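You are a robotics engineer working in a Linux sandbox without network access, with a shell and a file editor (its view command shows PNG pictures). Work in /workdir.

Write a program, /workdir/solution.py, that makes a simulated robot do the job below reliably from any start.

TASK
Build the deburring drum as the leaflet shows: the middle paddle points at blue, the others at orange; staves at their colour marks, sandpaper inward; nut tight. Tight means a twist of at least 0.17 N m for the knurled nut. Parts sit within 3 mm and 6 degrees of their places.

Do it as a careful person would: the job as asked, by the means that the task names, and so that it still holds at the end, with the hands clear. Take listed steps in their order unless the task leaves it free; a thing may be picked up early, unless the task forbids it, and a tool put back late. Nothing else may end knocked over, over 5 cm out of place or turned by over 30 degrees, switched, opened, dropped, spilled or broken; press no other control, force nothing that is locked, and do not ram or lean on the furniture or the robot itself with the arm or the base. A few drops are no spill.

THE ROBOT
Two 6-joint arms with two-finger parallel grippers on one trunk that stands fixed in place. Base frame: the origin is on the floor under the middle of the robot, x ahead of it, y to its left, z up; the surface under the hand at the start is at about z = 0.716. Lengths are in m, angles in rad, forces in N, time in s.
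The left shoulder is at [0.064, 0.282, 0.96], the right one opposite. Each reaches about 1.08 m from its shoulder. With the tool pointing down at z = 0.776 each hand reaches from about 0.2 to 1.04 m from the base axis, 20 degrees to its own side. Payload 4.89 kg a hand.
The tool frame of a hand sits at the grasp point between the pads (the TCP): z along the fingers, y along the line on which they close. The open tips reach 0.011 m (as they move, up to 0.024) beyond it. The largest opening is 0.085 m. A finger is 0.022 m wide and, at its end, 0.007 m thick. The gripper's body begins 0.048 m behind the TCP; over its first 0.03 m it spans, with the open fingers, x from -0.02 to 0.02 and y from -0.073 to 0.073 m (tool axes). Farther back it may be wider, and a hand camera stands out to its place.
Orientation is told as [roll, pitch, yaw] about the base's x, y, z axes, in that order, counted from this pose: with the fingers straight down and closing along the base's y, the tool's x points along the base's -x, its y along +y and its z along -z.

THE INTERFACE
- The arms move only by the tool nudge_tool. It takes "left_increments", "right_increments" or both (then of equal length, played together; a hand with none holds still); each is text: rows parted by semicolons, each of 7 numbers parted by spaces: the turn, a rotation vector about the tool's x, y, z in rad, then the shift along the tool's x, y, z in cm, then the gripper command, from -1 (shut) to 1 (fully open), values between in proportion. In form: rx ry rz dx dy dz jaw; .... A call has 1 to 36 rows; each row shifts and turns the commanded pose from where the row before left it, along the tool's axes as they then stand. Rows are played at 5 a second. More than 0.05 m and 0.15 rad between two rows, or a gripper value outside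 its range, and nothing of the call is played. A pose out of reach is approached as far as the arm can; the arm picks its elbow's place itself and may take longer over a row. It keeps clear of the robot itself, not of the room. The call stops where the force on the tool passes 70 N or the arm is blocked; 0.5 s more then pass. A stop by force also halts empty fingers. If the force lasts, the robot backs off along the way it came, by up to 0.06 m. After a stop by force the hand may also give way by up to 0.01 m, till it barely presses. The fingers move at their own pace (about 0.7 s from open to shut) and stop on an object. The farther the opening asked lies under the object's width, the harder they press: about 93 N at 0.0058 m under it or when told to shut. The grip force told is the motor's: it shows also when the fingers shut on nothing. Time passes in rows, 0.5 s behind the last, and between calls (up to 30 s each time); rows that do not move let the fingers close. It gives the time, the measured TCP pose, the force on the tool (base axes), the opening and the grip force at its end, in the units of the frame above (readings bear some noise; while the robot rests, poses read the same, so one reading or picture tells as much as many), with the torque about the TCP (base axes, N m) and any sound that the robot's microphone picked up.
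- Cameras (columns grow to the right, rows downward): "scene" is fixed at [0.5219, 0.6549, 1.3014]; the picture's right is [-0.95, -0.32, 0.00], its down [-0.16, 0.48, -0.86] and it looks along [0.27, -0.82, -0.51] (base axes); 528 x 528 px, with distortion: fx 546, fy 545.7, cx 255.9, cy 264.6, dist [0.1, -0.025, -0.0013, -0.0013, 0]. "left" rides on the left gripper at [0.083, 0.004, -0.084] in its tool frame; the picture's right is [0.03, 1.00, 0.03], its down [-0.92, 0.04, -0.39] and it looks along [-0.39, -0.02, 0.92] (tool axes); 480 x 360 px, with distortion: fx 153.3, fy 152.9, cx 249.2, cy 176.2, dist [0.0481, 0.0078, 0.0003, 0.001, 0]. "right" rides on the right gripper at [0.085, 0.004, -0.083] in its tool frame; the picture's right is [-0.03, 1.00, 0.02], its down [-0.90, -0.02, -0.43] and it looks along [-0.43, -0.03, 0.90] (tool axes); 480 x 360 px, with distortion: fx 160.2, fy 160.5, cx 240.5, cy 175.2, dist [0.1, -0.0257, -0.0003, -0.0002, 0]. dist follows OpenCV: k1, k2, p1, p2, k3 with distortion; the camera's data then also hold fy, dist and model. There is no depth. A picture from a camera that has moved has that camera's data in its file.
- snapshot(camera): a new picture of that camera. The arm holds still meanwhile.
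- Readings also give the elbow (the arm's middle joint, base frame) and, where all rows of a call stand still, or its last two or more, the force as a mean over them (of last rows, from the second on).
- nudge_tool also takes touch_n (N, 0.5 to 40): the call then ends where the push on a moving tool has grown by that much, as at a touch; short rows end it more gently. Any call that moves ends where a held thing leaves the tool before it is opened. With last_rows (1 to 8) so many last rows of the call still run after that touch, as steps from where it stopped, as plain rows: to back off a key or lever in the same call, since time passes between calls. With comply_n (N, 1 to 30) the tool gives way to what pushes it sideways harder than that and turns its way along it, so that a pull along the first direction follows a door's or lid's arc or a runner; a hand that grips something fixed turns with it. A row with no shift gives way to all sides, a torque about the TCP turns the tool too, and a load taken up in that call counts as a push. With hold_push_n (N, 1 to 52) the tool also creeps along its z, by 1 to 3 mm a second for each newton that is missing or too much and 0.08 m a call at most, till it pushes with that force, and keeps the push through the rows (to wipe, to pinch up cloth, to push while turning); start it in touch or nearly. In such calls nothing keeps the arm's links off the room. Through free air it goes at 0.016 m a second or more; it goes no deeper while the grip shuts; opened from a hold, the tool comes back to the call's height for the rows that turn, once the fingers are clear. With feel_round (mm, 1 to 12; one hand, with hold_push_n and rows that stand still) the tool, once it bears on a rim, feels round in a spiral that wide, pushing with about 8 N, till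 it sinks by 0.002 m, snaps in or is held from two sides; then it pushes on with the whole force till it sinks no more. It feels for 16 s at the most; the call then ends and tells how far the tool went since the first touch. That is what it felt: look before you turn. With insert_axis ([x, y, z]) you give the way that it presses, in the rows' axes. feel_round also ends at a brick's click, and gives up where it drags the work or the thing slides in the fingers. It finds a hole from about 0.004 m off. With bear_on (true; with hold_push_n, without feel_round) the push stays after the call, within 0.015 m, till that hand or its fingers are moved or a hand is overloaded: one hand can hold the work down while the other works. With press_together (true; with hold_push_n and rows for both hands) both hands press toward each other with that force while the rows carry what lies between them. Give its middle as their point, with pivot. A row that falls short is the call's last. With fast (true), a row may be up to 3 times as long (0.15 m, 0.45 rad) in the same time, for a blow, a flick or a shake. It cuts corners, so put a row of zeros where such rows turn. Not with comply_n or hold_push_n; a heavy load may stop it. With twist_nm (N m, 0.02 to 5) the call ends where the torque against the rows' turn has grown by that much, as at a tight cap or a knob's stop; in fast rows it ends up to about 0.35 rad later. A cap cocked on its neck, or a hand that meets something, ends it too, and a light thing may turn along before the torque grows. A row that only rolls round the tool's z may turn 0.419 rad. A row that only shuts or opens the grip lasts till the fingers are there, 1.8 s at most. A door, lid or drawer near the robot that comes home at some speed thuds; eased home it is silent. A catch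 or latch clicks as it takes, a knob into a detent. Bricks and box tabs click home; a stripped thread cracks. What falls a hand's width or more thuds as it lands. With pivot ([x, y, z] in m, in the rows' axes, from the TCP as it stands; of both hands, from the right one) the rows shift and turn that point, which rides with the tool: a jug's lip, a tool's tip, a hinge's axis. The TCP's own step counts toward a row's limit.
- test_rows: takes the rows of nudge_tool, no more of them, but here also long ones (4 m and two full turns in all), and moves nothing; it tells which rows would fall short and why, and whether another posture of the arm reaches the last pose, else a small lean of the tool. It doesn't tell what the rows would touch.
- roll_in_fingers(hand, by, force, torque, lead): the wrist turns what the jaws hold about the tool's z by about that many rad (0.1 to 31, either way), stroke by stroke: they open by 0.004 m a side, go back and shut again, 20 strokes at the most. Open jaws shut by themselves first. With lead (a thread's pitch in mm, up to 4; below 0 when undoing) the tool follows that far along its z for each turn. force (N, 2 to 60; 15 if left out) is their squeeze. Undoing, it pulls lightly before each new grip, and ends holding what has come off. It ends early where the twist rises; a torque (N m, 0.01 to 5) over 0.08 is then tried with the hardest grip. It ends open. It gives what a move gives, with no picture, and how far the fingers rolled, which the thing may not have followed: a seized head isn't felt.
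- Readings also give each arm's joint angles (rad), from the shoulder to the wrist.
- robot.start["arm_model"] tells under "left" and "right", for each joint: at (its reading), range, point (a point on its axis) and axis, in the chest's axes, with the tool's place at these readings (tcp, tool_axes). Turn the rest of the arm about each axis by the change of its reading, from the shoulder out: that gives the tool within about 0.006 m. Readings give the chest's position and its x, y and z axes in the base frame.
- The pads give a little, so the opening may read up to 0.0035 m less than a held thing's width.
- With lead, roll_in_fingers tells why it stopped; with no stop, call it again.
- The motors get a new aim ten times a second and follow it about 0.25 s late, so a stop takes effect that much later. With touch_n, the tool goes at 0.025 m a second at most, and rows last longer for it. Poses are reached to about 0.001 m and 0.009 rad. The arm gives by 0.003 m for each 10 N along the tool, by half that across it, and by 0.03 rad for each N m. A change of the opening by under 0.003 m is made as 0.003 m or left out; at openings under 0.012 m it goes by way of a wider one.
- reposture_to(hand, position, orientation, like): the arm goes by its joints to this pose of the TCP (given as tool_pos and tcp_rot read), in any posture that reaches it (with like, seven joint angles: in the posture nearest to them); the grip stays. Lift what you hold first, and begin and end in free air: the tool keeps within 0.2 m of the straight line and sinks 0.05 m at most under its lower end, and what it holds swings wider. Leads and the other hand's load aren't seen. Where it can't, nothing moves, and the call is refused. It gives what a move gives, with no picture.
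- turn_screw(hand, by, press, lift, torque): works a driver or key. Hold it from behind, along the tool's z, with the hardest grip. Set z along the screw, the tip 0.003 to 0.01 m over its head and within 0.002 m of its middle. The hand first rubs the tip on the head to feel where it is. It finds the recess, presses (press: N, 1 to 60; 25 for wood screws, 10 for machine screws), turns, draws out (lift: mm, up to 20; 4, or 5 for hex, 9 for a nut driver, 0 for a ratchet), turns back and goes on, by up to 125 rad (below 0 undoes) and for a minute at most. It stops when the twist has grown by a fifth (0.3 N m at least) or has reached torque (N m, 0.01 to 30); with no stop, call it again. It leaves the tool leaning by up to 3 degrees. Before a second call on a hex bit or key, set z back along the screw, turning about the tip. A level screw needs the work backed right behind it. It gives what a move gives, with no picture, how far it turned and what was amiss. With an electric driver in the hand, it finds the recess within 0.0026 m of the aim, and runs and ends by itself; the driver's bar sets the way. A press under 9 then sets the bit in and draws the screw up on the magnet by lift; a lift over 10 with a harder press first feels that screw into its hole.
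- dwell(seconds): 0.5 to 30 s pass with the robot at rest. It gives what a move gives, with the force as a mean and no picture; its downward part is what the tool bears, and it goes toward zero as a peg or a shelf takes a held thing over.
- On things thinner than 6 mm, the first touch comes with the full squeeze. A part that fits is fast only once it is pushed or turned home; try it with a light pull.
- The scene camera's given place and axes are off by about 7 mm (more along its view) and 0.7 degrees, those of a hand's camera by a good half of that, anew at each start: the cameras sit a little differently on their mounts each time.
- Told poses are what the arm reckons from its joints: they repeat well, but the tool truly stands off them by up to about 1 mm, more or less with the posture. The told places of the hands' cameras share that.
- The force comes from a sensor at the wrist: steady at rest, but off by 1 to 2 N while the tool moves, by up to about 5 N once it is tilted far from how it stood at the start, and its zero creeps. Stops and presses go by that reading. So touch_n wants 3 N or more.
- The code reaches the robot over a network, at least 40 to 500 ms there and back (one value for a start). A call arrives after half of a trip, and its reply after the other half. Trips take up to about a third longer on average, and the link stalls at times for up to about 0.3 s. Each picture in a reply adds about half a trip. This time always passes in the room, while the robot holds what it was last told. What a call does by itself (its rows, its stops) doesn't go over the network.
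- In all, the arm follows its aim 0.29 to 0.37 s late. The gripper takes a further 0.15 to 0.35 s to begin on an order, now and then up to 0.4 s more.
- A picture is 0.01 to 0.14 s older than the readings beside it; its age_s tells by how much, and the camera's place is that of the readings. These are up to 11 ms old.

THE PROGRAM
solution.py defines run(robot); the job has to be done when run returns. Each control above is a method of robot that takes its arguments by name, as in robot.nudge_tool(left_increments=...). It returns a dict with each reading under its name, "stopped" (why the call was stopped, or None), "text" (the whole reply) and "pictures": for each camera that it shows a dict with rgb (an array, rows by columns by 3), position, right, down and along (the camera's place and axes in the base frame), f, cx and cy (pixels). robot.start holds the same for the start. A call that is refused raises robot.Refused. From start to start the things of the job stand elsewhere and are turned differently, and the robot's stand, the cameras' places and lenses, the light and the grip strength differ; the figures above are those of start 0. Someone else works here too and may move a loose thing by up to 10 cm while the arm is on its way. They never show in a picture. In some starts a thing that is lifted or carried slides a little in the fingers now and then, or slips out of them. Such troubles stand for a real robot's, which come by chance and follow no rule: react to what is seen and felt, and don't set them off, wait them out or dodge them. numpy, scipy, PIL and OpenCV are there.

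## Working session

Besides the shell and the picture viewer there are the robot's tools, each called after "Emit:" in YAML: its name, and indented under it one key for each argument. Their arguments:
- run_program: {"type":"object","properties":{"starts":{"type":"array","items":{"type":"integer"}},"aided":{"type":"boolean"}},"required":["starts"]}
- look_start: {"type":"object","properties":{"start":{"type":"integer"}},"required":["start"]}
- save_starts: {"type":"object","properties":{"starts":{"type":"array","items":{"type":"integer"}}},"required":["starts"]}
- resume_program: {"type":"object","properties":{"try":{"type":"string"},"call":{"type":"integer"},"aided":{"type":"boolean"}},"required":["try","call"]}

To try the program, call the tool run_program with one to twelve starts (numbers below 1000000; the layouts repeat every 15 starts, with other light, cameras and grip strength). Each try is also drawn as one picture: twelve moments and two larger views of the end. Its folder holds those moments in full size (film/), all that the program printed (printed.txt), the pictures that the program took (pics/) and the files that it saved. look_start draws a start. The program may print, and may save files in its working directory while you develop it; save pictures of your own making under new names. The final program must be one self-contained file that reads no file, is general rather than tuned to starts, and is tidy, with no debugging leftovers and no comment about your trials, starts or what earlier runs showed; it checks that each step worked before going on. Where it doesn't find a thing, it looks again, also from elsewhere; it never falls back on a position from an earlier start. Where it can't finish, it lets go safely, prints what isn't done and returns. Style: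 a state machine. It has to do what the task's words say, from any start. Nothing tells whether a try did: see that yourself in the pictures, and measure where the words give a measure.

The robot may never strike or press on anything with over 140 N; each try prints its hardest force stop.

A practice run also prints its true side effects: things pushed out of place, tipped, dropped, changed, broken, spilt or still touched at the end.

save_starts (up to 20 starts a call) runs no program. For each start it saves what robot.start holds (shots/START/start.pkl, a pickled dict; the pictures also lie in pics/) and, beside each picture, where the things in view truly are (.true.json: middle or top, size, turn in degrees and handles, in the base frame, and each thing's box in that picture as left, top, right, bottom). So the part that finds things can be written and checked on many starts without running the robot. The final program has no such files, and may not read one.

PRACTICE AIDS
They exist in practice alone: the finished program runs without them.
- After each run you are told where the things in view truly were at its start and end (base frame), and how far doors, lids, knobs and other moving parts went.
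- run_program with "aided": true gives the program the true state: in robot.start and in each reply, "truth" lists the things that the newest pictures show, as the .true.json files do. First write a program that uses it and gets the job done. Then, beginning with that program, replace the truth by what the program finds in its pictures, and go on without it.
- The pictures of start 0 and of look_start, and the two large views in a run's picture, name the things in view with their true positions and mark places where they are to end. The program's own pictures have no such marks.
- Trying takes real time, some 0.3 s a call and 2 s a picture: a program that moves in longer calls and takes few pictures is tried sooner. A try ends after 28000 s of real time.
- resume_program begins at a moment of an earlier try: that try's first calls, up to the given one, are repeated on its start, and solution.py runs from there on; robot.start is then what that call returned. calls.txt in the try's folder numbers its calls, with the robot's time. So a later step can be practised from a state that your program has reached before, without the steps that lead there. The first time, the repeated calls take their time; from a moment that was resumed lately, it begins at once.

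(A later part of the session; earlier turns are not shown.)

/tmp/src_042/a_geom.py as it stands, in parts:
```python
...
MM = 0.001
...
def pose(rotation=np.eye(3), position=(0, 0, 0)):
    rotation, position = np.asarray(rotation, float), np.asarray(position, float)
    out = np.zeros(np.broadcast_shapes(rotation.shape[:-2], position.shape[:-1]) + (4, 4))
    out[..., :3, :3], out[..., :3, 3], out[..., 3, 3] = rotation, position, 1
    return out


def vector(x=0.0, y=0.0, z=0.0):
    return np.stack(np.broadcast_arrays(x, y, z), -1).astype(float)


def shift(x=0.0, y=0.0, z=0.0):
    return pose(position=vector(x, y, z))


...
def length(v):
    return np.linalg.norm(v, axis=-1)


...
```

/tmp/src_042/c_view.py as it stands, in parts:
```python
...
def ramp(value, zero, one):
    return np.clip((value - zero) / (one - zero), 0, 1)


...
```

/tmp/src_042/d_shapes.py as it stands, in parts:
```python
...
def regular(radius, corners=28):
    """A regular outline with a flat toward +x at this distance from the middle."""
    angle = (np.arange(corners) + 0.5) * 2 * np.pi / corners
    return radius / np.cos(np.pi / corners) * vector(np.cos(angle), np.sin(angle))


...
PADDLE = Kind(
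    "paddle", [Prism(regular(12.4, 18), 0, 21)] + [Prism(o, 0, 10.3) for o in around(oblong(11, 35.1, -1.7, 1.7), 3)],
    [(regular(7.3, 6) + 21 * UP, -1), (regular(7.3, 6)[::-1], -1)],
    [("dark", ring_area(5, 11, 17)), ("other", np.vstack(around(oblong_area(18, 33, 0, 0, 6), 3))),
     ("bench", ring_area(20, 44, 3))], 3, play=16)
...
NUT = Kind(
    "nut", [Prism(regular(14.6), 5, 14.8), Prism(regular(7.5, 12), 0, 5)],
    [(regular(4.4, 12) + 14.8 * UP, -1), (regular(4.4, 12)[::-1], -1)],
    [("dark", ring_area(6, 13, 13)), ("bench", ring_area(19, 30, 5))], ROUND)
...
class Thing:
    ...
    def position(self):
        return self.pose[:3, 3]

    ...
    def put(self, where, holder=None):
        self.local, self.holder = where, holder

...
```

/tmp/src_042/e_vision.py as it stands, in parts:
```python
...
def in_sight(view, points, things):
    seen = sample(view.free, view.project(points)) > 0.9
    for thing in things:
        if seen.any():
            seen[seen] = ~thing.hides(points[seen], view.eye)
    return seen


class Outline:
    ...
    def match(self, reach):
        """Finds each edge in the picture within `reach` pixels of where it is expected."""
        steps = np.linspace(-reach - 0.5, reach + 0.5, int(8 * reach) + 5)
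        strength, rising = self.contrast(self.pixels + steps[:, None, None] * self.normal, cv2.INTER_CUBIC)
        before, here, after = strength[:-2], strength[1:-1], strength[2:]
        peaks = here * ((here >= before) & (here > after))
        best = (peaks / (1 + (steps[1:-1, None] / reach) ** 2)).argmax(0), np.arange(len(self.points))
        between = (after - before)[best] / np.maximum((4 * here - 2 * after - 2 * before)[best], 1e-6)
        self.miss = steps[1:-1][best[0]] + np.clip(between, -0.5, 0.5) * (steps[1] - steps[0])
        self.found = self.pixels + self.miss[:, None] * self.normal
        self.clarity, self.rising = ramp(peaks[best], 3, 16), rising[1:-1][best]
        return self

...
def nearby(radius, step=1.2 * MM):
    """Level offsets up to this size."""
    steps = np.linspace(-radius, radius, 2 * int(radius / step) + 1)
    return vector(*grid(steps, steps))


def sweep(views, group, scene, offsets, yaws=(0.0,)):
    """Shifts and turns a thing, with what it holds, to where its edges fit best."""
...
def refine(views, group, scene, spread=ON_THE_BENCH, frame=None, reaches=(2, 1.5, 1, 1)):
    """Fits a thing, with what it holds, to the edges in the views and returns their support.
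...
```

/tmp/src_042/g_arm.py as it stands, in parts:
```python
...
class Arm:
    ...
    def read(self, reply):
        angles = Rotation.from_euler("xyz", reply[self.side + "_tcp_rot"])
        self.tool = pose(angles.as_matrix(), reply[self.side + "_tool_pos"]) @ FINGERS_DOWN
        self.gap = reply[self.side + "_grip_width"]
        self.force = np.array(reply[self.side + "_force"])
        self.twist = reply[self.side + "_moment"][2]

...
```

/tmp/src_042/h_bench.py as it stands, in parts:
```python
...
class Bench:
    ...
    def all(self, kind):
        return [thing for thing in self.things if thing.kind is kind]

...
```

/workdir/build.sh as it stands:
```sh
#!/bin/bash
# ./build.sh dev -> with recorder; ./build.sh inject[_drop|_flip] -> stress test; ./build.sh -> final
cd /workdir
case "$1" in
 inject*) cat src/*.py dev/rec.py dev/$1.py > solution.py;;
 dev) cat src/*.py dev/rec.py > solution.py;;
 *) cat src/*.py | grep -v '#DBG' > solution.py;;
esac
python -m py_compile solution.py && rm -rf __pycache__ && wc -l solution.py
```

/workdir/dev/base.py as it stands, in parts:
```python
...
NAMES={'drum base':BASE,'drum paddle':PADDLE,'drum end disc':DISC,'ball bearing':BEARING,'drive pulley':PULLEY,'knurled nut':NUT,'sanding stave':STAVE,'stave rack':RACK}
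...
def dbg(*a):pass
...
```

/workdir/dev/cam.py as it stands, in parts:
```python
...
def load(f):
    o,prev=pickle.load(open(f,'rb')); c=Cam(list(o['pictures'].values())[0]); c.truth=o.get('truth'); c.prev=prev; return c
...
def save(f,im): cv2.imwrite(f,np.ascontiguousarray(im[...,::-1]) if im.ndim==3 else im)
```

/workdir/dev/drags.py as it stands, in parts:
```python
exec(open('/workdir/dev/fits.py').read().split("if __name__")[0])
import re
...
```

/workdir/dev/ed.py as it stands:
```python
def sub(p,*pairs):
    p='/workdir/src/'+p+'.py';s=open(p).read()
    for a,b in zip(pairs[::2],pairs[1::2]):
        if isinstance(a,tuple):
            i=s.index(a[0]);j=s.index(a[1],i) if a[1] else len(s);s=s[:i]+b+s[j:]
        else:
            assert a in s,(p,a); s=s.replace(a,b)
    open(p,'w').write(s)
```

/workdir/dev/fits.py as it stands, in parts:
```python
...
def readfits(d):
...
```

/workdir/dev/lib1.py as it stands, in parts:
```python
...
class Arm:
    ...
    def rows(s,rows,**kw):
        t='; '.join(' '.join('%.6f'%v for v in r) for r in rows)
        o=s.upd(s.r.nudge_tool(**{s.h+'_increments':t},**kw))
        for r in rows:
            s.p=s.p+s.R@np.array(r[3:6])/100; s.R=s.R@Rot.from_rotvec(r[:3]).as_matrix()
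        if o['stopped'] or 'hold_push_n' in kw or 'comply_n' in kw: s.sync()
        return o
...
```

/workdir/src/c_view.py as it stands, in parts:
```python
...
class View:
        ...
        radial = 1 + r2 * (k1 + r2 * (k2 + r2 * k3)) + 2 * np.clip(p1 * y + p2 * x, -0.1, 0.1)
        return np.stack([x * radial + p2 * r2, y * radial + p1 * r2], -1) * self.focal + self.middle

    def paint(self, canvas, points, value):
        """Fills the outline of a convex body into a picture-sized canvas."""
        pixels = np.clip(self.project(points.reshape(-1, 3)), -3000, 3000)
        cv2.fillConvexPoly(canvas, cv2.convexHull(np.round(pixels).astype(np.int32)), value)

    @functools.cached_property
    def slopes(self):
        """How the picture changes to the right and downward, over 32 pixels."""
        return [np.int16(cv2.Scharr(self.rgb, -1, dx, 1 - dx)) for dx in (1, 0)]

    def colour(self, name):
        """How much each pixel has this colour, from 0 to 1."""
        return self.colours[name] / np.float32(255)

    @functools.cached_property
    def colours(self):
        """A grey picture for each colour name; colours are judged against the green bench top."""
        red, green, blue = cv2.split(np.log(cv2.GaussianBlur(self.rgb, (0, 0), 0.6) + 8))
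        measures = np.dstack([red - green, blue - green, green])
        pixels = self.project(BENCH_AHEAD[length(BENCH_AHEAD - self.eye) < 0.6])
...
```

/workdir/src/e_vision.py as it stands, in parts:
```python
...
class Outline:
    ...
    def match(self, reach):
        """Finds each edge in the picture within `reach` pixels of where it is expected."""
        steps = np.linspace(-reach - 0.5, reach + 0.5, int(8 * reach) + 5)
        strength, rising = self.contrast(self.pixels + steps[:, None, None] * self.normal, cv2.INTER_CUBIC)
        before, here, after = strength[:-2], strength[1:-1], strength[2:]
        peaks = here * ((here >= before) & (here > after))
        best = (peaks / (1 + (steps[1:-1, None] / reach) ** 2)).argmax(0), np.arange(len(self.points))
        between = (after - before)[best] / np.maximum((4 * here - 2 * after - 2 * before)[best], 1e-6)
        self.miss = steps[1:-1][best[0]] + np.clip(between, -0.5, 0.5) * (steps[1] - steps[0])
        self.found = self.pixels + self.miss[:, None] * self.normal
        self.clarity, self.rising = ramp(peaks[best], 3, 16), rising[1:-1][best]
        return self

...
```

View /tmp/m140.png

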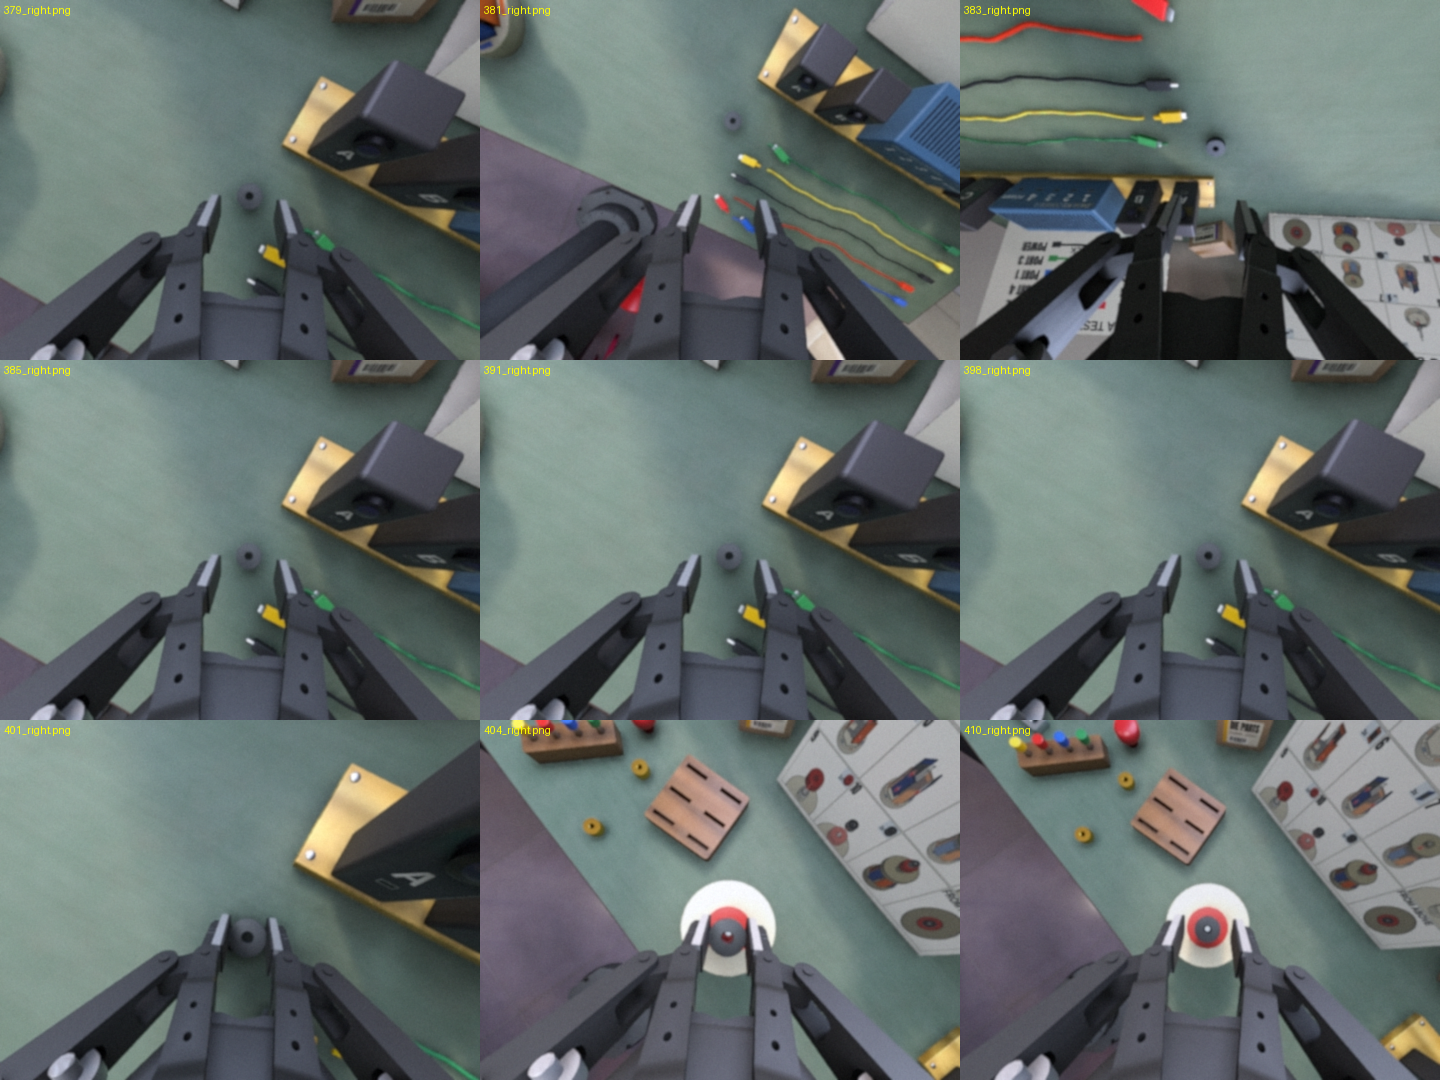

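View /tmp/m140b.png

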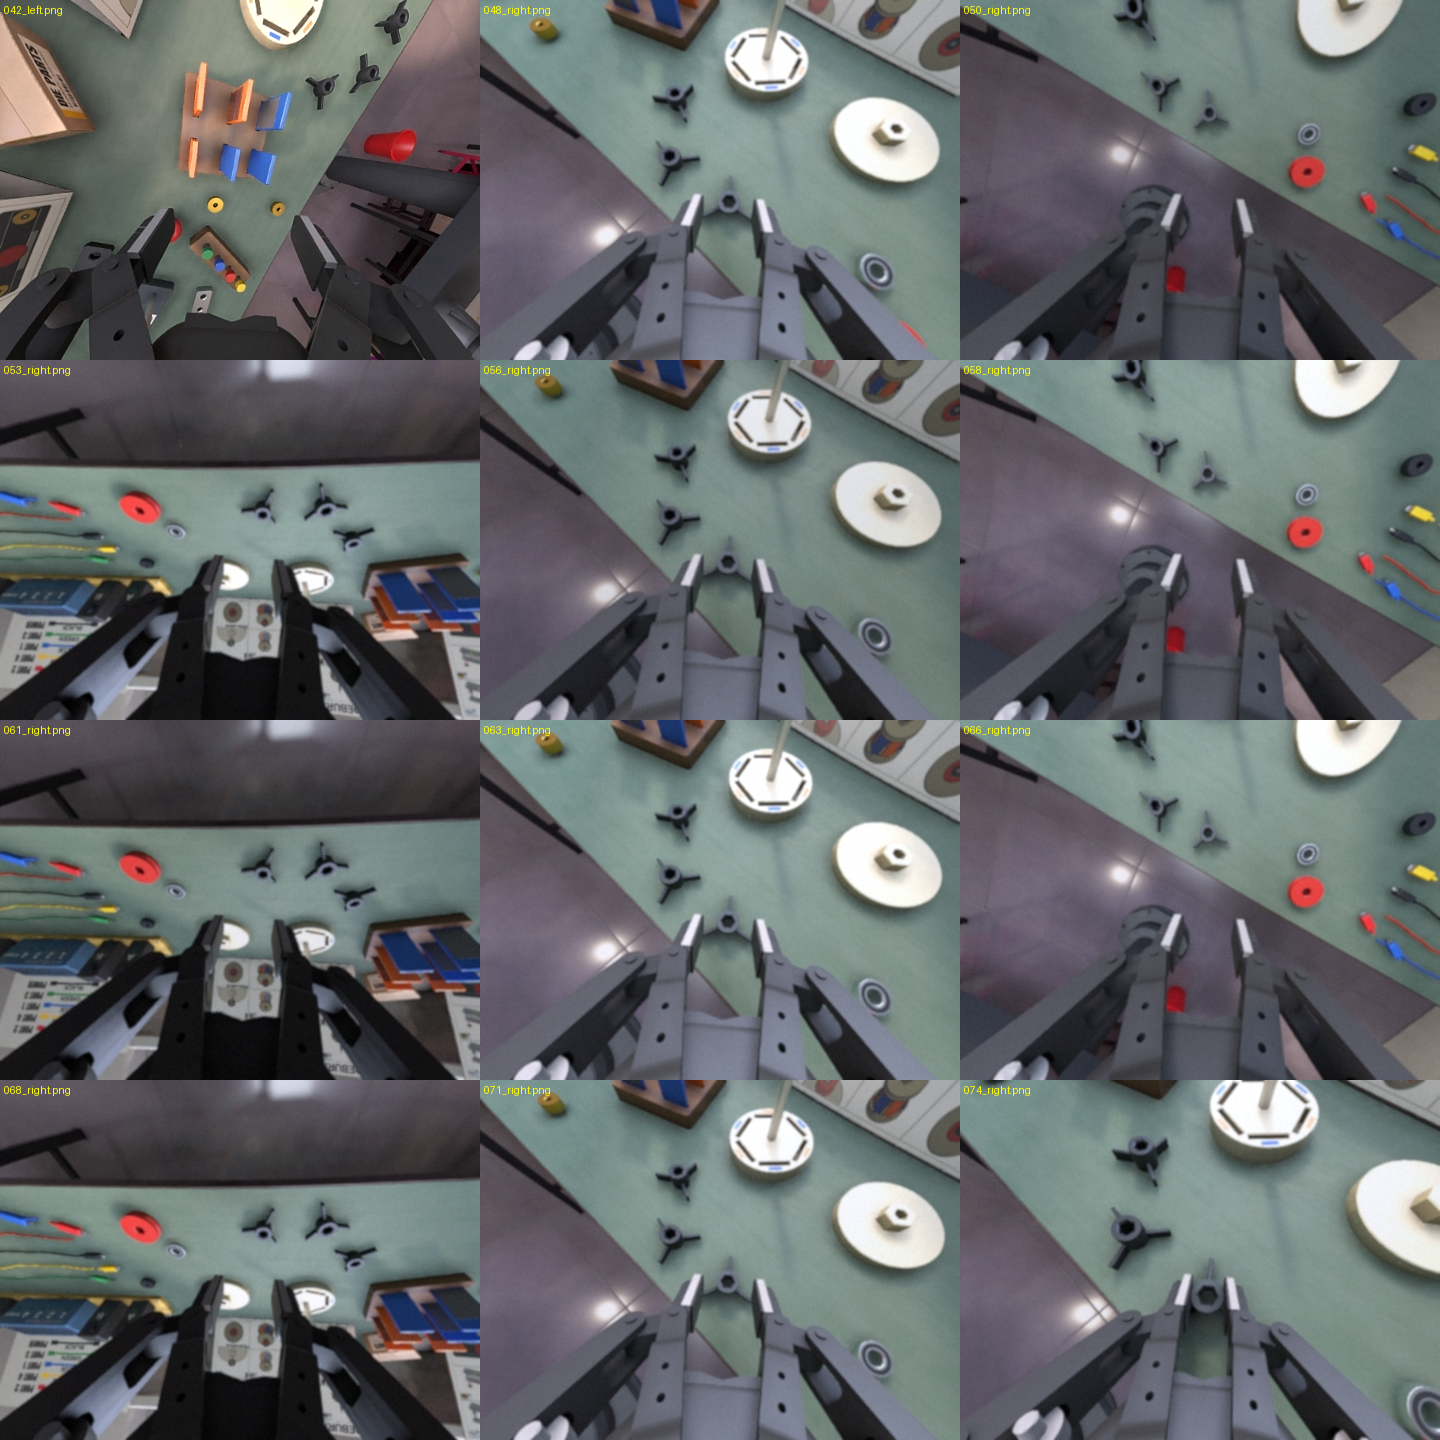

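```bash
cd /workdir && cat dev/base.py | head -40; sed -n 1,112p src/c_view.py; python - <<'EOF'
import glob,re,collections,numpy as np
S=collections.defaultdict(list)
for d in sorted(glob.glob('/workdir/runs/0[2-4]*')):
    try: t=open(d+'/dbg.txt').read()
    except: continue
    for m in re.finditer(r'  (locate|held|seated) (?:\w+ )?(\w+) (\d\.\d\d) \[.*?\] ERR \[(.*?)\]\n',t):
        e=np.array(m[4].split(),float)
        if abs(e[:3]).max()<2.5: S[m[1],m[2]].append(float(m[3]))
for k in sorted(S): print(k,len(S[k]),np.percentile(S[k],[0,1,5,25,50]).round(2))
EOF
cat runs/042_start140/pics/379_right.json
```

```text
import glob,pickle,json,sys,time,os
for f in sorted(glob.glob('/workdir/src/*.py')): exec(compile(open(f).read(),f,'exec'))
np.set_printoptions(precision=3,suppress=True,linewidth=170)
def TT(r,side): return pose(Rotation.from_euler('xyz',r[side+'_tcp_rot']).as_matrix(),r[side+'_tool_pos'])@FINGERS_DOWN
def start_truth(s):
    T={}
    for f in glob.glob(f'/workdir/shots/{s}/pics/*.true.json'):
        for x in json.load(open(f))['things']: T[(x['name'],tuple(x['centre']))]=x
    return list(T.values())
def start_views(s):
    st=pickle.load(open(f'/workdir/shots/{s}/start.pkl','rb'))
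    return [View(st['pictures'][d],Camera(st['pictures'][d],TT(st,d)),.085) for d in SIDES]
def montage(ims,cols,f='/workdir/v/a.png',sc=1):
    ims=[np.clip(i if i.ndim==3 else np.dstack([i]*3),0,255).astype(np.uint8) for i in ims]
    h=max(i.shape[0] for i in ims);w=max(i.shape[1] for i in ims);W=np.zeros((h*((len(ims)+cols-1)//cols),w*cols,3),np.uint8)
    for k,i in enumerate(ims): W[k//cols*h:k//cols*h+i.shape[0],k%cols*w:k%cols*w+i.shape[1]]=i
    cv2.imwrite(f,cv2.resize(W,None,fx=sc,fy=sc,interpolation=cv2.INTER_AREA)[...,::-1])
def classpic(v):
    C={'bench':(0,110,0),'cream':(255,255,200),'dark':(90,90,90),'red':(255,0,0),'orange':(255,150,0),'blue':(0,0,255)}
    return sum(v.colours[k][...,None]*np.array(c) for k,c in C.items())*v.free[...,None]
def rundir(n): return sorted(glob.glob('/workdir/runs/%03d_*'%n))[0] if isinstance(n,int) else n
def readlog(n):
    f=open(rundir(n)+'/log.pkl','rb');L=[]
    while True:
        try:L.append(pickle.load(f))
        except Exception:return L
def logviews(n):
    L=readlog(n);st=last=L[0][2];cams={d:Camera(st['pictures'][d],TT(st,d)) for d in SIDES};V=[]
    for k,(name,kw,o) in enumerate(L):
        if 'left_tool_pos' in o:last=o
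        for d in SIDES:
            if d in (o.get('pictures') or {}):
                v=View(o['pictures'][d],cams[d],last[d+'_grip_width']);v.truth=o.get('truth');v.side=d;v.gap=last[d+'_grip_width'];v.n=k;v.raw=o['pictures'][d]['rgb'];V.append(v)
    return V
def label(im,t):
    im=np.ascontiguousarray(np.clip(im,0,255).astype(np.uint8));cv2.putText(im,str(t),(3,14),0,.5,(255,0,255),1,cv2.LINE_AA);return im
SURVEYS=sorted(glob.glob('/workdir/runs/01[56]_*'))
NAMES={'drum base':BASE,'drum paddle':PADDLE,'drum end disc':DISC,'ball bearing':BEARING,'drive pulley':PULLEY,'knurled nut':NUT,'sanding stave':STAVE,'stave rack':RACK}
def true_things(T,s=None):
    out=[]


# ---------------------------------------------------------------- pictures

TOLD_HEIGHT = 0.716
BENCH_AHEAD = vector(*grid(np.arange(0.66, 1.0, 0.01), np.arange(-0.7, 0.7, 0.01)), TOLD_HEIGHT)


class Camera:
    """What is known of one hand camera: its place on the hand and the error in that place."""

    def __init__(self, picture, tool):
        self.mount = inverse(tool) @ self.told_pose(picture)
        self.error, self.bloom = np.eye(4), 0.0

    @staticmethod
    def told_pose(picture):
        axes = np.transpose([picture["right"], picture["down"], picture["along"]])
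        return pose(Rotation.from_matrix(axes).as_matrix(), picture["position"])


class View:
    """One picture of a hand camera; `sag` is how far the arm stood off its told pose."""

    def __init__(self, picture, camera, gap):
        self.camera, self.told = camera, camera.told_pose(picture)
        self.tool, self.sag = self.told @ inverse(camera.mount), np.eye(4)
        self.focal = np.array([picture["f"], picture.get("fy", picture["f"])])
        self.middle = np.array([picture["cx"], picture["cy"]])
        self.distortion = np.array(picture.get("dist", np.zeros(5)), float)
        self.rgb = cv2.GaussianBlur(np.asarray(picture["rgb"], np.float32), (0, 0), 0.5)
        self.free = np.ones(self.rgb.shape[:2], np.float32)
        self.free = self.behind([carry(self.tool, block) for block in finger_blocks(gap)]).free

    @property
    def pose(self):
        return self.told @ self.camera.error @ self.sag

    @property
    def eye(self):
        return self.pose[:3, 3]

    def moved(self, motion):
        """What the camera's place would be after this motion of the hand."""
        view = copy.copy(self)
        view.told, view.tool = motion @ self.told, motion @ self.tool
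        return view

    def behind(self, bodies):
        """The view without what these convex bodies cover."""
        view, clear = copy.copy(self), np.ones_like(self.free)
        for body in bodies:
            self.paint(clear, body, 0)
        view.free = self.free * cv2.erode(clear, np.ones((5, 5)), borderValue=0)
        return view

    def project(self, points):
        """Pixels of points; those far out of view land far outside the picture."""
        where = self.pose
        local = (points - where[:3, 3]) @ where[:3, :3]
        x, y = np.moveaxis(local[..., :2] / np.maximum(local[..., 2:], MM), -1, 0)
        k1, k2, p1, p2, k3 = self.distortion
        r2 = np.minimum(x * x + y * y, 3.2)
        radial = 1 + r2 * (k1 + r2 * (k2 + r2 * k3)) + 2 * np.clip(p1 * y + p2 * x, -0.1, 0.1)
        return np.stack([x * radial + p2 * r2, y * radial + p1 * r2], -1) * self.focal + self.middle

    def paint(self, canvas, points, value):
        """Fills the outline of a convex body into a picture-sized canvas."""
        pixels = np.clip(self.project(points.reshape(-1, 3)), -3000, 3000)
        cv2.fillConvexPoly(canvas, cv2.convexHull(np.round(pixels).astype(np.int32)), value)

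    def slopes(self):
        """How the picture changes to the right and downward, over 32 pixels."""
        return [np.int16(cv2.Scharr(self.rgb, -1, dx, 1 - dx)) for dx in (1, 0)]

    def colour(self, name):
        """How much each pixel has this colour, from 0 to 1."""
        return self.colours[name] / np.float32(255)

    def colours(self):
        """A grey picture for each colour name; colours are judged against the green bench top."""
        red, green, blue = cv2.split(np.log(cv2.GaussianBlur(self.rgb, (0, 0), 0.6) + 8))
        measures = np.dstack([red - green, blue - green, green])
        pixels = self.project(BENCH_AHEAD[length(BENCH_AHEAD - self.eye) < 0.6])
        ahead = np.vstack([sample(measures, pixels)[sample(self.free, pixels) > 0.9], (-0.2, -0.05, 4.9)])
        greenness = -ahead[:, 0] - ahead[:, 1]
        typical = np.median(ahead[greenness >= np.percentile(greenness, 80) - 0.08], 0)
        warm, cool, shade = cv2.split((measures - typical).astype(np.float32))
        around = np.log(cv2.medianBlur(self.rgb[..., 1].astype(np.uint8), 13) + np.float32(8))
        bench = (ramp(np.hypot(warm, cool), 0.13, 0.09) * ramp(warm + cool, 0.13, 0.07) * ramp(shade, -0.9, -0.6)
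                 * ramp(self.rgb.max(2), 240, 225) * ramp(abs(green - around), 0.2, 0.1))
        dull = ramp(np.hypot(warm - 0.14, cool - 0.05), 0.3, 0.22) * (1 - bench)
        reddish, bluish = ramp(warm, 0.27, 0.4), ramp(cool - warm, 0.17, 0.3) * ramp(cool, 0.1, 0.2)
        orange = reddish * np.maximum(ramp(cool, -0.1, -0.2), ramp(warm + shade, 0.45, 0.6))
        shares = {"bench": bench, "other": 1 - bench, "grey": dull, "cream": dull * ramp(shade, 0.05, 0.2),
                  "dark": dull * ramp(shade, 0.35, 0.15), "red": ramp(warm, 0.42, 0.58), "orange": orange,
                  "blue": bluish, "stave": np.maximum(reddish, bluish)}
        return {name: np.uint8(255 * share + 0.5) for name, share in shares.items()}


def ramp(value, zero, one):
    return np.clip((value - zero) / (one - zero), 0, 1)


def sample(image, pixels, how=cv2.INTER_LINEAR):
    """Values of an image at pixels in an array of any shape; 0 outside the image."""
    flat = pixels.reshape(-1, 2).astype(np.float32)
    rows = np.resize(flat, (len(flat) // 256 + 1, 256, 2))
    values = cv2.remap(image, rows, None, how).reshape((-1,) + image.shape[2:])
    return values[:len(flat)].reshape(pixels.shape[:-1] + image.shape[2:])
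('held', 'base') 84 [0.75 0.76 0.77 0.87 0.91]
('held', 'bearing') 116 [0.   0.07 0.59 0.74 0.84]
('held', 'disc') 113 [0.68 0.69 0.76 0.86 0.9 ]
('held', 'nut') 100 [0.31 0.34 0.43 0.6  0.69]
('held', 'paddle') 473 [0.4  0.59 0.67 0.75 0.8 ]
('held', 'pulley') 112 [0.   0.63 0.72 0.81 0.85]
('held', 'stave') 647 [0.08 0.24 0.33 0.5  0.6 ]
('locate', 'base') 2087 [0.6  0.74 0.79 0.86 0.9 ]
('locate', 'bearing') 216 [0.35 0.59 0.74 0.85 0.91]
('locate', 'disc') 169 [0.84 0.85 0.87 0.91 0.93]
('locate', 'nut') 197 [0.52 0.57 0.68 0.82 0.89]
('locate', 'paddle') 443 [0.52 0.58 0.68 0.78 0.83]
('locate', 'pulley') 195 [0.79 0.82 0.85 0.88 0.9 ]
('locate', 'rack') 769 [0.4  0.68 0.78 0.86 0.89]
('locate', 'stave') 13 [0.67 0.67 0.68 0.85 0.89]
('seated', 'bearing') 52 [0.69 0.7  0.71 0.79 0.84]
('seated', 'disc') 55 [0.85 0.85 0.85 0.88 0.91]
('seated', 'nut') 94 [0.39 0.39 0.48 0.57 0.65]
('seated', 'paddle') 233 [0.44 0.54 0.6  0.69 0.75]
('seated', 'pulley') 51 [0.86 0.86 0.86 0.9  0.91]
('seated', 'stave') 373 [0.53 0.59 0.69 0.81 0.85]
{"position": [0.9217, -0.2552, 0.906], "right": [0.5746, -0.8184, -0.0038], "down": [-0.8172, -0.5736, -0.0562], "along": [0.0438, 0.0355, -0.9984], "f": 162.4, "cx": 248.6, "cy": 182.3, "fy": 162.6, "dist": [0.0688, -0.0124, -0.0003, 0.0004, 0], "model": "radial", "age_s": 0.053}
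```

```bash
cd /workdir && ./build.sh dev && cat dev/fits.py | head -30; sed -n 135,150p src/e_vision.py
```

```text
2235 solution.py
exec(open('/workdir/dev/base.py').read())
KINDS={k.name:k for k in list(globals().values()) if isinstance(k,Kind)}
def readfits(d):
    f=open(d+'/fits.pkl','rb');F=[];V={v.n:v for v in logviews(d)}
    while True:
        try:x=pickle.load(f)
        except Exception:break
        x['view']=v=V[max(n for n in V if n<=x['n'])];v.camera.error,v.camera.bloom=x['cam']
        for k in('group','scene'):x[k]=[Thing(KINDS[n],p,s) for n,p,s in x[k]]
        F.append(x)
    return F
def fitpic(x,px=320):
    v=x['view'];P=v.project(np.vstack([b for t in x['group'] for b in t.bodies()]));P=np.clip(P,0,[480,360]);half=max(np.ptp(P,axis=0).max()*.6,25)
    c=(P.min(0)+P.max(0))/2;return label(overlay(v,[x['group']],x['scene'],half,px,pix=c),'%d %s %s %.2f'%(x['n'],x['tag'],x['group'][0],x['share']))
def R(a): return sorted(glob.glob('/workdir/runs/*_start%s/dbg.txt'%a if '_' not in a else '/workdir/runs/*%s/dbg.txt'%a.replace('_','_start')))[-1][:-8]
if __name__=='__main__' and sys.argv[0].endswith('fits.py'):
    ims=[]
    for a in sys.argv[1].split(','):
        ims+=[fitpic(x) for x in readfits(R(a)) if eval(sys.argv[2],dict(x,kind=x['group'][0].kind.name))]
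    montage(ims[:24],6)
    for reach in reaches:
        outlines, equations = [Outline(view, group, scene).match(reach) for view in views], []
        for outline in outlines:
            miss, weight, slope = outline.equations(0.7 * reach)
            equations.append((miss - estimate["bloom"] * outline.rising, weight,
                              {"move": outline.leverage(slope, frame), "bloom": outline.rising}))
        estimate.improve(equations)
        thing.local = frame @ estimate.motion("move") @ inverse(frame) @ start
    return support(outlines)


def outline_of_base(view, base):
    """Matches the base in one view by itself, while the camera, the size and the height are in doubt."""
    plates = [Thing(PLATE, base.pose, base.size * factor) for factor in np.linspace(0.88, 1.12, 11)]
    plate = max(plates, key=lambda plate: sweep([view], [plate], [], nearby(0.028)))
    trial = Thing(BASE, plate.pose, plate.size)
```

Emit:
run_program:
  starts: [140]
  aided: true

```text
start 140: the program ran to its end; ended at 999 s after 338 calls; force stops 0; side effects: none; picture: runs/043_start140/film.png
truly, at the start (base frame, m): drum base middle [0.932, 0.105, 0.788], turned 81.0 degrees; sanding stave middle [0.914, 0.273, 0.76], turned 113.0 degrees; sanding stave middle [0.867, 0.253, 0.76], turned 113.0 degrees; sanding stave middle [0.933, 0.363, 0.76], turned -67.0 degrees; sanding stave middle [0.885, 0.342, 0.76], turned -67.0 degrees; sanding stave middle [0.962, 0.293, 0.76], turned -67.0 degrees; sanding stave middle [0.837, 0.322, 0.76], turned -67.0 degrees; drum paddle middle [0.785, 0.149, 0.722], turned 41.0 degrees; drum paddle middle [0.735, 0.068, 0.722], turned -123.0 degrees; drum paddle middle [0.745, -0.024, 0.722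], turned -167.0 degrees; drum end disc middle [0.951, -0.089, 0.725], turned -170.0 degrees; ball bearing middle [0.808, -0.169, 0.716], turned 161.0 degrees; drive pulley middle [0.76, -0.209, 0.719], turned -168.0 degrees; knurled nut middle [0.917, -0.261, 0.719], turned -179.0 degrees; thumb nut middle [0.721, 0.375, 0.719], turned -125.0 degrees; press punch middle [0.756, 0.528, 0.738], turned -112.0 degrees
truly, at the end (base frame, m): drum base middle [0.833, 0.113, 0.788], turned 85.0 degrees; sanding stave middle [0.853, 0.071, 0.76], turned -155.0 degrees; sanding stave middle [0.807, 0.075, 0.76], turned 145.0 degrees; sanding stave middle [0.788, 0.117, 0.76], turned 85.0 degrees; drum paddle middle [0.837, 0.106, 0.741], turned -155.0 degrees; drum end disc middle [0.833, 0.112, 0.809], turned -155.0 degrees; drive pulley middle [0.833, 0.112, 0.84], turned -94.0 degrees; knurled nut middle [0.833, 0.113, 0.856], turned 116.0 degrees; press punch middle [0.722, 0.543, 0.738], turned -112.0 degrees; press punch middle [0.756, 0.528, 0.738], turned -112.0 degrees; punch holder middle [0.735, 0.69, 0.717], turned -72.0 degrees; press punch middle [0.79, 0.514, 0.738], turned -112.0 degrees; punch rack middle [0.773, 0.521, 0.724], turned -112.0 degrees
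```

```bash
cd /workdir && export OMP_NUM_THREADS=1 OPENBLAS_NUM_THREADS=1; python dev/story.py 43; grep -E "(locate|held|seated) (nut|paddle)" runs/043_start140/dbg.txt | cut -c1-110; cat > dev/t_blur.py <<'EOF'
exec(open('/workdir/dev/fits.py').read())
import inspect as _i
src=open('/workdir/src/e_vision.py').read()
def variant(lo,hi):
    exec(src.replace('ramp(peaks[best], 3, 16)',f'ramp(peaks[best], {lo}, {hi})'),globals())
rng=np.random.default_rng(0);rows=[]
VAR=[(3,16),(2,12),(1.5,10),(1,8)]
for d in sorted(glob.glob('/workdir/runs/04[013]_*')+glob.glob('/workdir/runs/03[0-9]_*')):
    if not os.path.exists(d+'/fits.pkl'): continue
    F=[x for x in readfits(d) if x['tag']=='locate' and x['group'][0].kind in (NUT,PADDLE) and x['share']>.3]
    for x in F:
        v=x['view'];t=x['group'][0];p0=t.pose.copy()
        T=[y for y in v.truth or [] if NAMES.get(y['name']) is t.kind and length(np.array(y['centre'])[:2]-p0[:2,3])<.011 and not y['tilt']]
        if not T: continue
        g=np.hypot(*[length(s/32.) for s in v.slopes]);sharp=np.percentile(g,99);noise=np.median(g)
        offs=[]
        for _ in range(40):
            o=vector(*rng.uniform(-.07,.07,2));q=p0[:3,3]+o
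            if len(offs)<2 and length(o)>.05 and in_sight(v,q+regular(.02,8),x['scene']).all() and all(length((s.position-q)[:2])>s.kind.radius+.04 for s in x['scene']): offs.append(o)
        r=[]
        for lo,hi in VAR:
            variant(lo,hi);t.put(p0);s=refine([v],[t],x['scene']);e=length(t.position[:2]-T[0]['centre'][:2])/MM if t.kind is NUT else np.nan;fp=0
            for o in offs:
                t.put(shift(*o)@p0);sweep([v],[t],x['scene'],nearby(.008),t.kind.trial_yaws);fp=max(fp,refine([v],[t],x['scene']))
            r+=[s,fp,e]
        rows.append([int(d.split('start')[1]),t.kind is NUT,sharp,noise]+r)
A=np.array(rows);np.save('/tmp/blur.npy',A)
print(len(A),'sharp',np.percentile(A[:,2],[0,5,50,95]),'noise',np.percentile(A[:,3],[0,5,50,95,100]))
for nut in (1,0):
    B=A[A[:,1]==nut]
    for k,vr in enumerate(VAR): print(nut,vr,'true',np.percentile(B[:,4+3*k],[0,1,5,50]),'false',np.percentile(B[:,5+3*k],[50,95,99,100]),'err',np.percentile(B[:,6+3*k],[50,95,100]))
print(A[np.argsort(A[:,4])[:10]].round(2))
EOF
timeout 560 python dev/t_blur.py
```

```text
043_140: paR45 paL35 BAL15c9 stL38 stL30 stL38 diR30 beR30 puL15 nuR30 !nut is not where it was@264 nuR30 !nut is not where it was@270 nuR30 !nut is not where it was@276 nuR30 | The drum is built and its nut is tight.
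[35 116]   locate paddle 0.51 [0.6 -0.1 0.0 0.0 -0.0 -4.7] ERR [0.6 -0.1 -0.8 -5.0]
[38 123]   held paddle 0.68 [0.5 -0.3 -0.0 0.0 -0.0 2.5] ERR [1.5 -0.8 -0.7 -2.5]
[41 130]   held paddle 0.69 [0.0 0.0 0.0 0.0 -0.0 2.6] ERR [0.5 -0.3 -0.4 0.2]
[49 158]   seated paddle 0.63 [-0.4 -0.3 -0.1 -0.0 -0.0 -0.3] ERR [0.4 -1.3 -0.0 -0.6]
[53 173]   locate paddle 0.90 [-0.8 -0.4 0.0 -0.0 -0.0 0.3] ERR [-0.0 -0.2 -0.8 0.4]
[56 181]   held paddle 0.88 [-0.5 -0.5 -0.0 -0.0 -0.0 -0.1] ERR [-1.6 -0.5 -0.6 0.2]
[59 188]   held paddle 0.90 [-0.0 -0.1 -0.0 -0.0 0.0 0.2] ERR [-0.5 0.6 0.2 0.2]
[67 214]   seated paddle 0.81 [-0.1 0.2 0.3 -0.0 -0.0 0.0] ERR [-1.0 0.4 0.3 -0.3]
[70 222]   locate paddle 0.87 [0.2 0.3 0.0 0.0 -0.0 -0.4] ERR [-0.0 0.8 -0.8 -0.1]
[73 229]   held paddle 0.78 [-0.6 0.4 0.0 0.0 -0.0 0.1] ERR [-0.4 0.2 -0.3 0.1]
[76 237]   held paddle 0.82 [0.1 0.2 0.0 0.0 0.0 -3.8] ERR [-0.2 0.1 -0.0 -1.2]
[84 262]   seated paddle 0.74 [-0.4 -0.1 -0.3 -0.0 0.0 0.0] ERR [-0.7 -0.6 -0.5 -0.1]
[264 784]   locate nut 0.48 [1.0 -1.4 0.0 0.0 0.0 -0.0] ERR [0.8 -0.8 -0.9 -0.0]
[268 794]   locate nut 0.57 [1.1 -0.9 0.0 0.0 0.0 -0.0] ERR [0.9 -0.3 -0.9 -0.0]
[270 801]   locate nut 0.41 [-0.1 -0.4 0.0 0.0 -0.0 0.0] ERR [0.8 -0.7 -0.9 -0.0]
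[274 811]   locate nut 0.57 [-0.1 -0.1 0.0 -0.0 0.0 -0.0] ERR [0.8 -0.4 -0.9 -0.0]
[276 818]   locate nut 0.41 [0.1 -0.3 0.0 0.0 0.0 0.0] ERR [0.9 -0.8 -0.9 -0.0]
[280 828]   locate nut 0.54 [-0.3 0.1 0.0 0.0 0.0 -0.0] ERR [0.6 -0.4 -0.9 -0.0]
[282 835]   locate nut 0.39 [0.2 -0.5 0.0 0.0 -0.0 0.0] ERR [0.8 -0.8 -0.9 -0.0]
[285 842]   held nut 0.52 [0.0 -0.7 -0.0 -0.0 0.0 0.0] ERR [0.7 -0.9 -1.0 -0.0]
[288 850]   held nut 0.70 [-0.1 -0.1 0.0 -0.0 0.0 -0.0] ERR [0.6 -0.7 -0.1 -0.0]
[294 866]   seated nut 0.64 [-0.1 -0.1 -0.3 0.0 0.0 -0.0] ERR [0.5 -0.5 -0.1 -0.0]
[337 992]   seated nut 0.66 [-0.4 -0.0 0.7 0.0 -0.0 0.0] ERR [-0.2 -1.0 0.5 0.0]
349 sharp [ 39.624  45.92   73.763 102.432] noise [1.01  1.509 2.385 3.357 3.808]
1 (3, 16) true [0.    0.    0.    0.773] false [0.    0.253 0.346 0.409] err [0.92  1.933 2.975]
1 (2, 12) true [0.    0.    0.    0.841] false [0.045 0.318 0.407 0.409] err [0.92  1.933 2.974]
1 (1.5, 10) true [0.    0.    0.    0.864] false [0.068 0.338 0.43  0.438] err [0.92  1.933 2.971]
1 (1, 8) true [0.    0.    0.    0.864] false [0.136 0.405 0.455 0.458] err [0.92  1.933 2.974]
0 (3, 16) true [0.    0.    0.    0.793] false [0.061 0.211 0.267 0.407] err [nan nan nan]
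0 (2, 12) true [0.    0.    0.    0.801] false [0.075 0.237 0.28  0.434] err [nan nan nan]
0 (1.5, 10) true [0.    0.    0.    0.813] false [0.096 0.264 0.305 0.491] err [nan nan nan]
0 (1, 8) true [0.    0.    0.    0.818] false [0.155 0.313 0.35  0.509] err [nan nan nan]
[[ 83.     0.    84.27   2.14   0.     0.      nan   0.     0.      nan   0.     0.      nan   0.     0.      nan]
 [ 81.     0.   102.98   3.35   0.     0.      nan   0.     0.      nan   0.     0.      nan   0.     0.      nan]
 [ 81.     1.   102.98   3.35   0.     0.07   0.92   0.     0.14   0.92   0.     0.18   0.92   0.     0.27   0.92]
 [ 81.     0.   101.56   3.39   0.     0.      nan   0.     0.      nan   0.     0.      nan   0.     0.      nan]
 [ 81.     0.    87.61   2.48   0.     0.      nan   0.     0.      nan   0.     0.      nan   0.     0.      nan]
 [ 81.     0.    88.52   2.49   0.     0.      nan   0.     0.      nan   0.     0.      nan   0.     0.      nan]
 [ 81.     0.    81.53   2.39   0.     0.      nan   0.     0.      nan   0.     0.      nan   0.     0.      nan]
 [ 81.     0.    97.06   3.34   0.     0.      nan   0.     0.      nan   0.     0.      nan   0.     0.      nan]
 [ 84.     0.    75.31   2.85   0.     0.      nan   0.     0.      nan   0.     0.      nan   0.     0.      nan]
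 [ 84.     1.    75.31   2.85   0.     0.     0.99   0.     0.     0.99   0.     0.     0.99   0.     0.     0.99]]
```

```bash
cd /workdir && python - <<'EOF'
import numpy as np
np.set_printoptions(precision=2,suppress=True,linewidth=170)
A=np.load('/tmp/blur.npy');A=A[A[:,13]>0.2]
for nut in (1,0):
    B=A[A[:,1]==nut]
    for k in range(4): print(nut,len(B),k,np.percentile(B[:,4+3*k],[0,2,5,10,50]))
print(A[np.argsort(A[:,4])[:16]][:,[0,1,2,3,4,7,10,13,5,8,11,14]])
print(A[np.argsort(-A[:,11])[:6]][:,[0,1,2,3,4,7,10,13,5,8,11,14]])
EOF
```

```text
1 80 0 [0.39 0.41 0.56 0.64 0.86]
1 80 1 [0.5  0.56 0.61 0.7  0.89]
1 80 2 [0.59 0.62 0.7  0.75 0.89]
1 80 3 [0.66 0.67 0.75 0.77 0.89]
0 199 0 [0.46 0.58 0.66 0.7  0.81]
0 199 1 [0.54 0.63 0.68 0.72 0.83]
0 199 2 [0.56 0.64 0.68 0.73 0.83]
0 199 3 [0.56 0.64 0.7  0.73 0.84]
[[140.     1.    40.5    1.88   0.39   0.55   0.64   0.77   0.11   0.18   0.23   0.25]
 [140.     1.    42.44   1.93   0.41   0.59   0.73   0.8    0.02   0.11   0.11   0.11]
 [140.     1.    40.88   1.88   0.41   0.57   0.59   0.66   0.09   0.11   0.16   0.14]
 [140.     0.    58.59   2.19   0.46   0.54   0.59   0.64   0.03   0.03   0.07   0.15]
 [140.     1.    39.62   1.86   0.48   0.5    0.59   0.66   0.2    0.14   0.16   0.25]
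 [ 82.     0.    65.64   3.35   0.55   0.64   0.64   0.64   0.04   0.1    0.19   0.27]
 [ 82.     0.    66.22   3.51   0.56   0.56   0.56   0.56   0.03   0.13   0.19   0.26]
 [ 95.     1.    45.31   1.25   0.57   0.61   0.64   0.75   0.11   0.11   0.11   0.14]
 [107.     0.    54.9    3.01   0.57   0.59   0.56   0.56   0.06   0.16   0.17   0.25]
 [ 79.     0.    54.13   2.29   0.59   0.61   0.65   0.66   0.08   0.08   0.08   0.09]
 [140.     1.    51.59   2.17   0.61   0.7    0.73   0.82   0.     0.02   0.05   0.14]
 [210.     1.    58.63   3.02   0.61   0.75   0.8    0.77   0.02   0.09   0.14   0.3 ]
 [ 95.     0.    66.79   1.51   0.62   0.67   0.72   0.72   0.03   0.04   0.04   0.07]
 [ 81.     0.    87.47   2.48   0.63   0.68   0.68   0.68   0.04   0.05   0.05   0.15]
 [140.     1.    51.5    2.16   0.64   0.7    0.75   0.77   0.16   0.18   0.23   0.39]
 [ 99.     1.    66.56   2.96   0.64   0.68   0.84   0.86   0.05   0.09   0.09   0.14]]
[[ 99.     0.    70.84   2.78   0.72   0.73   0.73   0.73   0.41   0.43   0.49   0.51]
 [ 87.     1.    94.22   2.39   0.89   0.89   0.89   0.89   0.27   0.4    0.44   0.46]
 [ 92.     1.   107.59   2.59   0.86   0.86   0.86   0.86   0.41   0.41   0.43   0.45]
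 [ 82.     1.    80.55   2.29   0.86   0.86   0.89   0.89   0.27   0.34   0.41   0.45]
 [ 87.     1.    95.52   2.47   0.89   0.89   0.89   0.89   0.35   0.41   0.41   0.41]
 [226.     1.    69.43   1.79   0.8    0.84   0.86   0.86   0.2    0.27   0.39   0.43]]
```

```bash
cd /workdir && export OMP_NUM_THREADS=1 OPENBLAS_NUM_THREADS=1; python - <<'EOF'
exec(open('dev/ed.py').read())
sub('c_view', '''    def colour(self, name):
''', '''    @functools.cached_property
    def crispness(self):
        """1 for a sharp picture, and less for a blurred or dim one, in which all edges are fainter."""
        return np.clip(np.percentile(length(np.dstack(self.slopes)[::2, ::2] / 32), 99) / 80, 0.5, 1)

    def colour(self, name):
''')
sub('e_vision', 'ramp(peaks[best], 3, 16), rising', 'ramp(peaks[best] / self.view.crispness, 3, 16), rising')
EOF
sed -e "s/^VAR=.*/VAR=[(3,16)]/" -e "s/^A=np.array(rows);np.save.*/A=np.array(rows);A=A[A[:,4]>.2]/" dev/t_blur.py > dev/t_blur2.py; timeout 500 python dev/t_blur2.py; cat dev/t_find.py; cat dev/replay.py
```

```text
279 sharp [39.624 44.883 71.808 97.47 ] noise [1.01  1.402 2.362 3.353 3.808]
1 (3, 16) true [0.614 0.614 0.681 0.886] false [0.068 0.274 0.36  0.409] err [0.896 1.8   2.975]
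0 (3, 16) true [0.543 0.555 0.671 0.821] false [0.084 0.225 0.281 0.426] err [nan nan nan]
[[140.     0.    58.59   2.19   0.54   0.03    nan]
 [ 82.     0.    65.64   3.35   0.55   0.07    nan]
 [ 82.     0.    66.22   3.51   0.56   0.1     nan]
 [107.     0.    54.9    3.01   0.56   0.17    nan]
 [140.     1.    39.62   1.86   0.61   0.23   1.06]
 [140.     1.    40.88   1.88   0.61   0.14   0.99]
 [ 81.     0.    87.47   2.48   0.63   0.04    nan]
 [ 79.     0.    54.13   2.29   0.63   0.08    nan]
 [ 85.     0.    60.65   2.5    0.64   0.12    nan]
 [ 86.     0.    72.79   2.72   0.64   0.09    nan]]
exec(open('/workdir/dev/base.py').read())
ims=[];LOG=[]
for d in SURVEYS:
    V,TR,b=calibrated(d);t0=time.time();B=Bench();B.things=[b];B.height,B.size=b.position[2],b.size
    line=d[-2:]+' %.0f'%B.turn_to_orange(b,V[2:]);top=TopView(V,B.height)
    for k in list(NEEDED)[1:]:
        C=[Thing(STAVE,p,B.size) for p in RACK_SLOTS] if k is RACK else []
        F=B.search(k,top,C);B.things+=F[:NEEDED[k]];line+=' %s%+d'%(k.name[-4:],len(F)-NEEDED[k]) if len(F)!=NEEDED[k] else ''
        for c in C:c.holder=F[0];B.things.append(c)
    t1=time.time();e0=[V[i].camera.error.copy() for i in(0,1)];B.calibrate(V)
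    line+=' err '+' '.join('%.1f'%length(err(t,TR)[:2]) for t in B.things)+' z %.1f s %.3f'%(err(b,TR)[2],B.size/TR[0].size)
    l0=line[:line.index("err")]
    line=l0
    for t in B.all(STAVE):
        u=min([x for x in TR if x.kind is STAVE],key=lambda x:length(x.position-t.position));fl=int(u.pose[:3,1]@t.pose[:3,1]<0)
        r=B.read_stave(t,V);line+=" %s %.1f%s"%(t.colour[0],r,"" if u.pose[:3,1]@t.pose[:3,1]>0 else "WRONG")
    print(line)
    r=B.all(RACK)[0];ims.append(overlay(clearest(V,r,[])[0],[B.group(r)],half=80))
    pickle.dump(([(t.kind.name,t.local,t.holder is not None) for t in B.things],B.size,[(v.camera.error,v.camera.bloom,v.sag) for v in V]),open(d+'/full.pkl','wb'))
montage(ims[:8],4)
import sys,pickle,resource,glob,time,os
src=sys.argv[2] if len(sys.argv)>2 else '/workdir/solution.py'
import importlib.util
def peak():
    except Exception: pass
    return int(p)//1024
spec=importlib.util.spec_from_file_location('sol',src);S=importlib.util.module_from_spec(spec);sys.modules['sol']=S;spec.loader.exec_module(S)
print('import',rss(),peak())
class End(BaseException):pass
class R:
    class Refused(Exception):pass
    def __init__(s,d):
        s.f=open(d+'/log.pkl','rb');s.start=pickle.load(s.f)[2];s.n=0
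    def __getattr__(s,name):
        def call(**kw):
            try:n,k,o=pickle.load(s.f)
            except EOFError: raise End('eof')
            s.n+=1
            if n!=name: raise End('mismatch at %d'%s.n)
            return o
        return call
r=R(glob.glob('/workdir/runs/'+sys.argv[1].replace('_','_start'))[0]);J=S.Job(r)
for st in S.State:
    if hasattr(J,st.name.lower()):
        def wrap(f,name):
            def g():
                t=time.process_time()
                try:return f()
                finally:
                    p=peak()
                    if p>LIM[0] or time.process_time()-t>8: print(r.n,name,'rss',rss(),'peak',p,'cpu %.1f'%(time.process_time()-t));LIM[0]=max(LIM[0],p-25)
            return g
        setattr(J,st.name.lower(),wrap(getattr(J,st.name.lower()),st.name))
LIM=[0]
try:J.run()
except End as e:print(e,rss())
```

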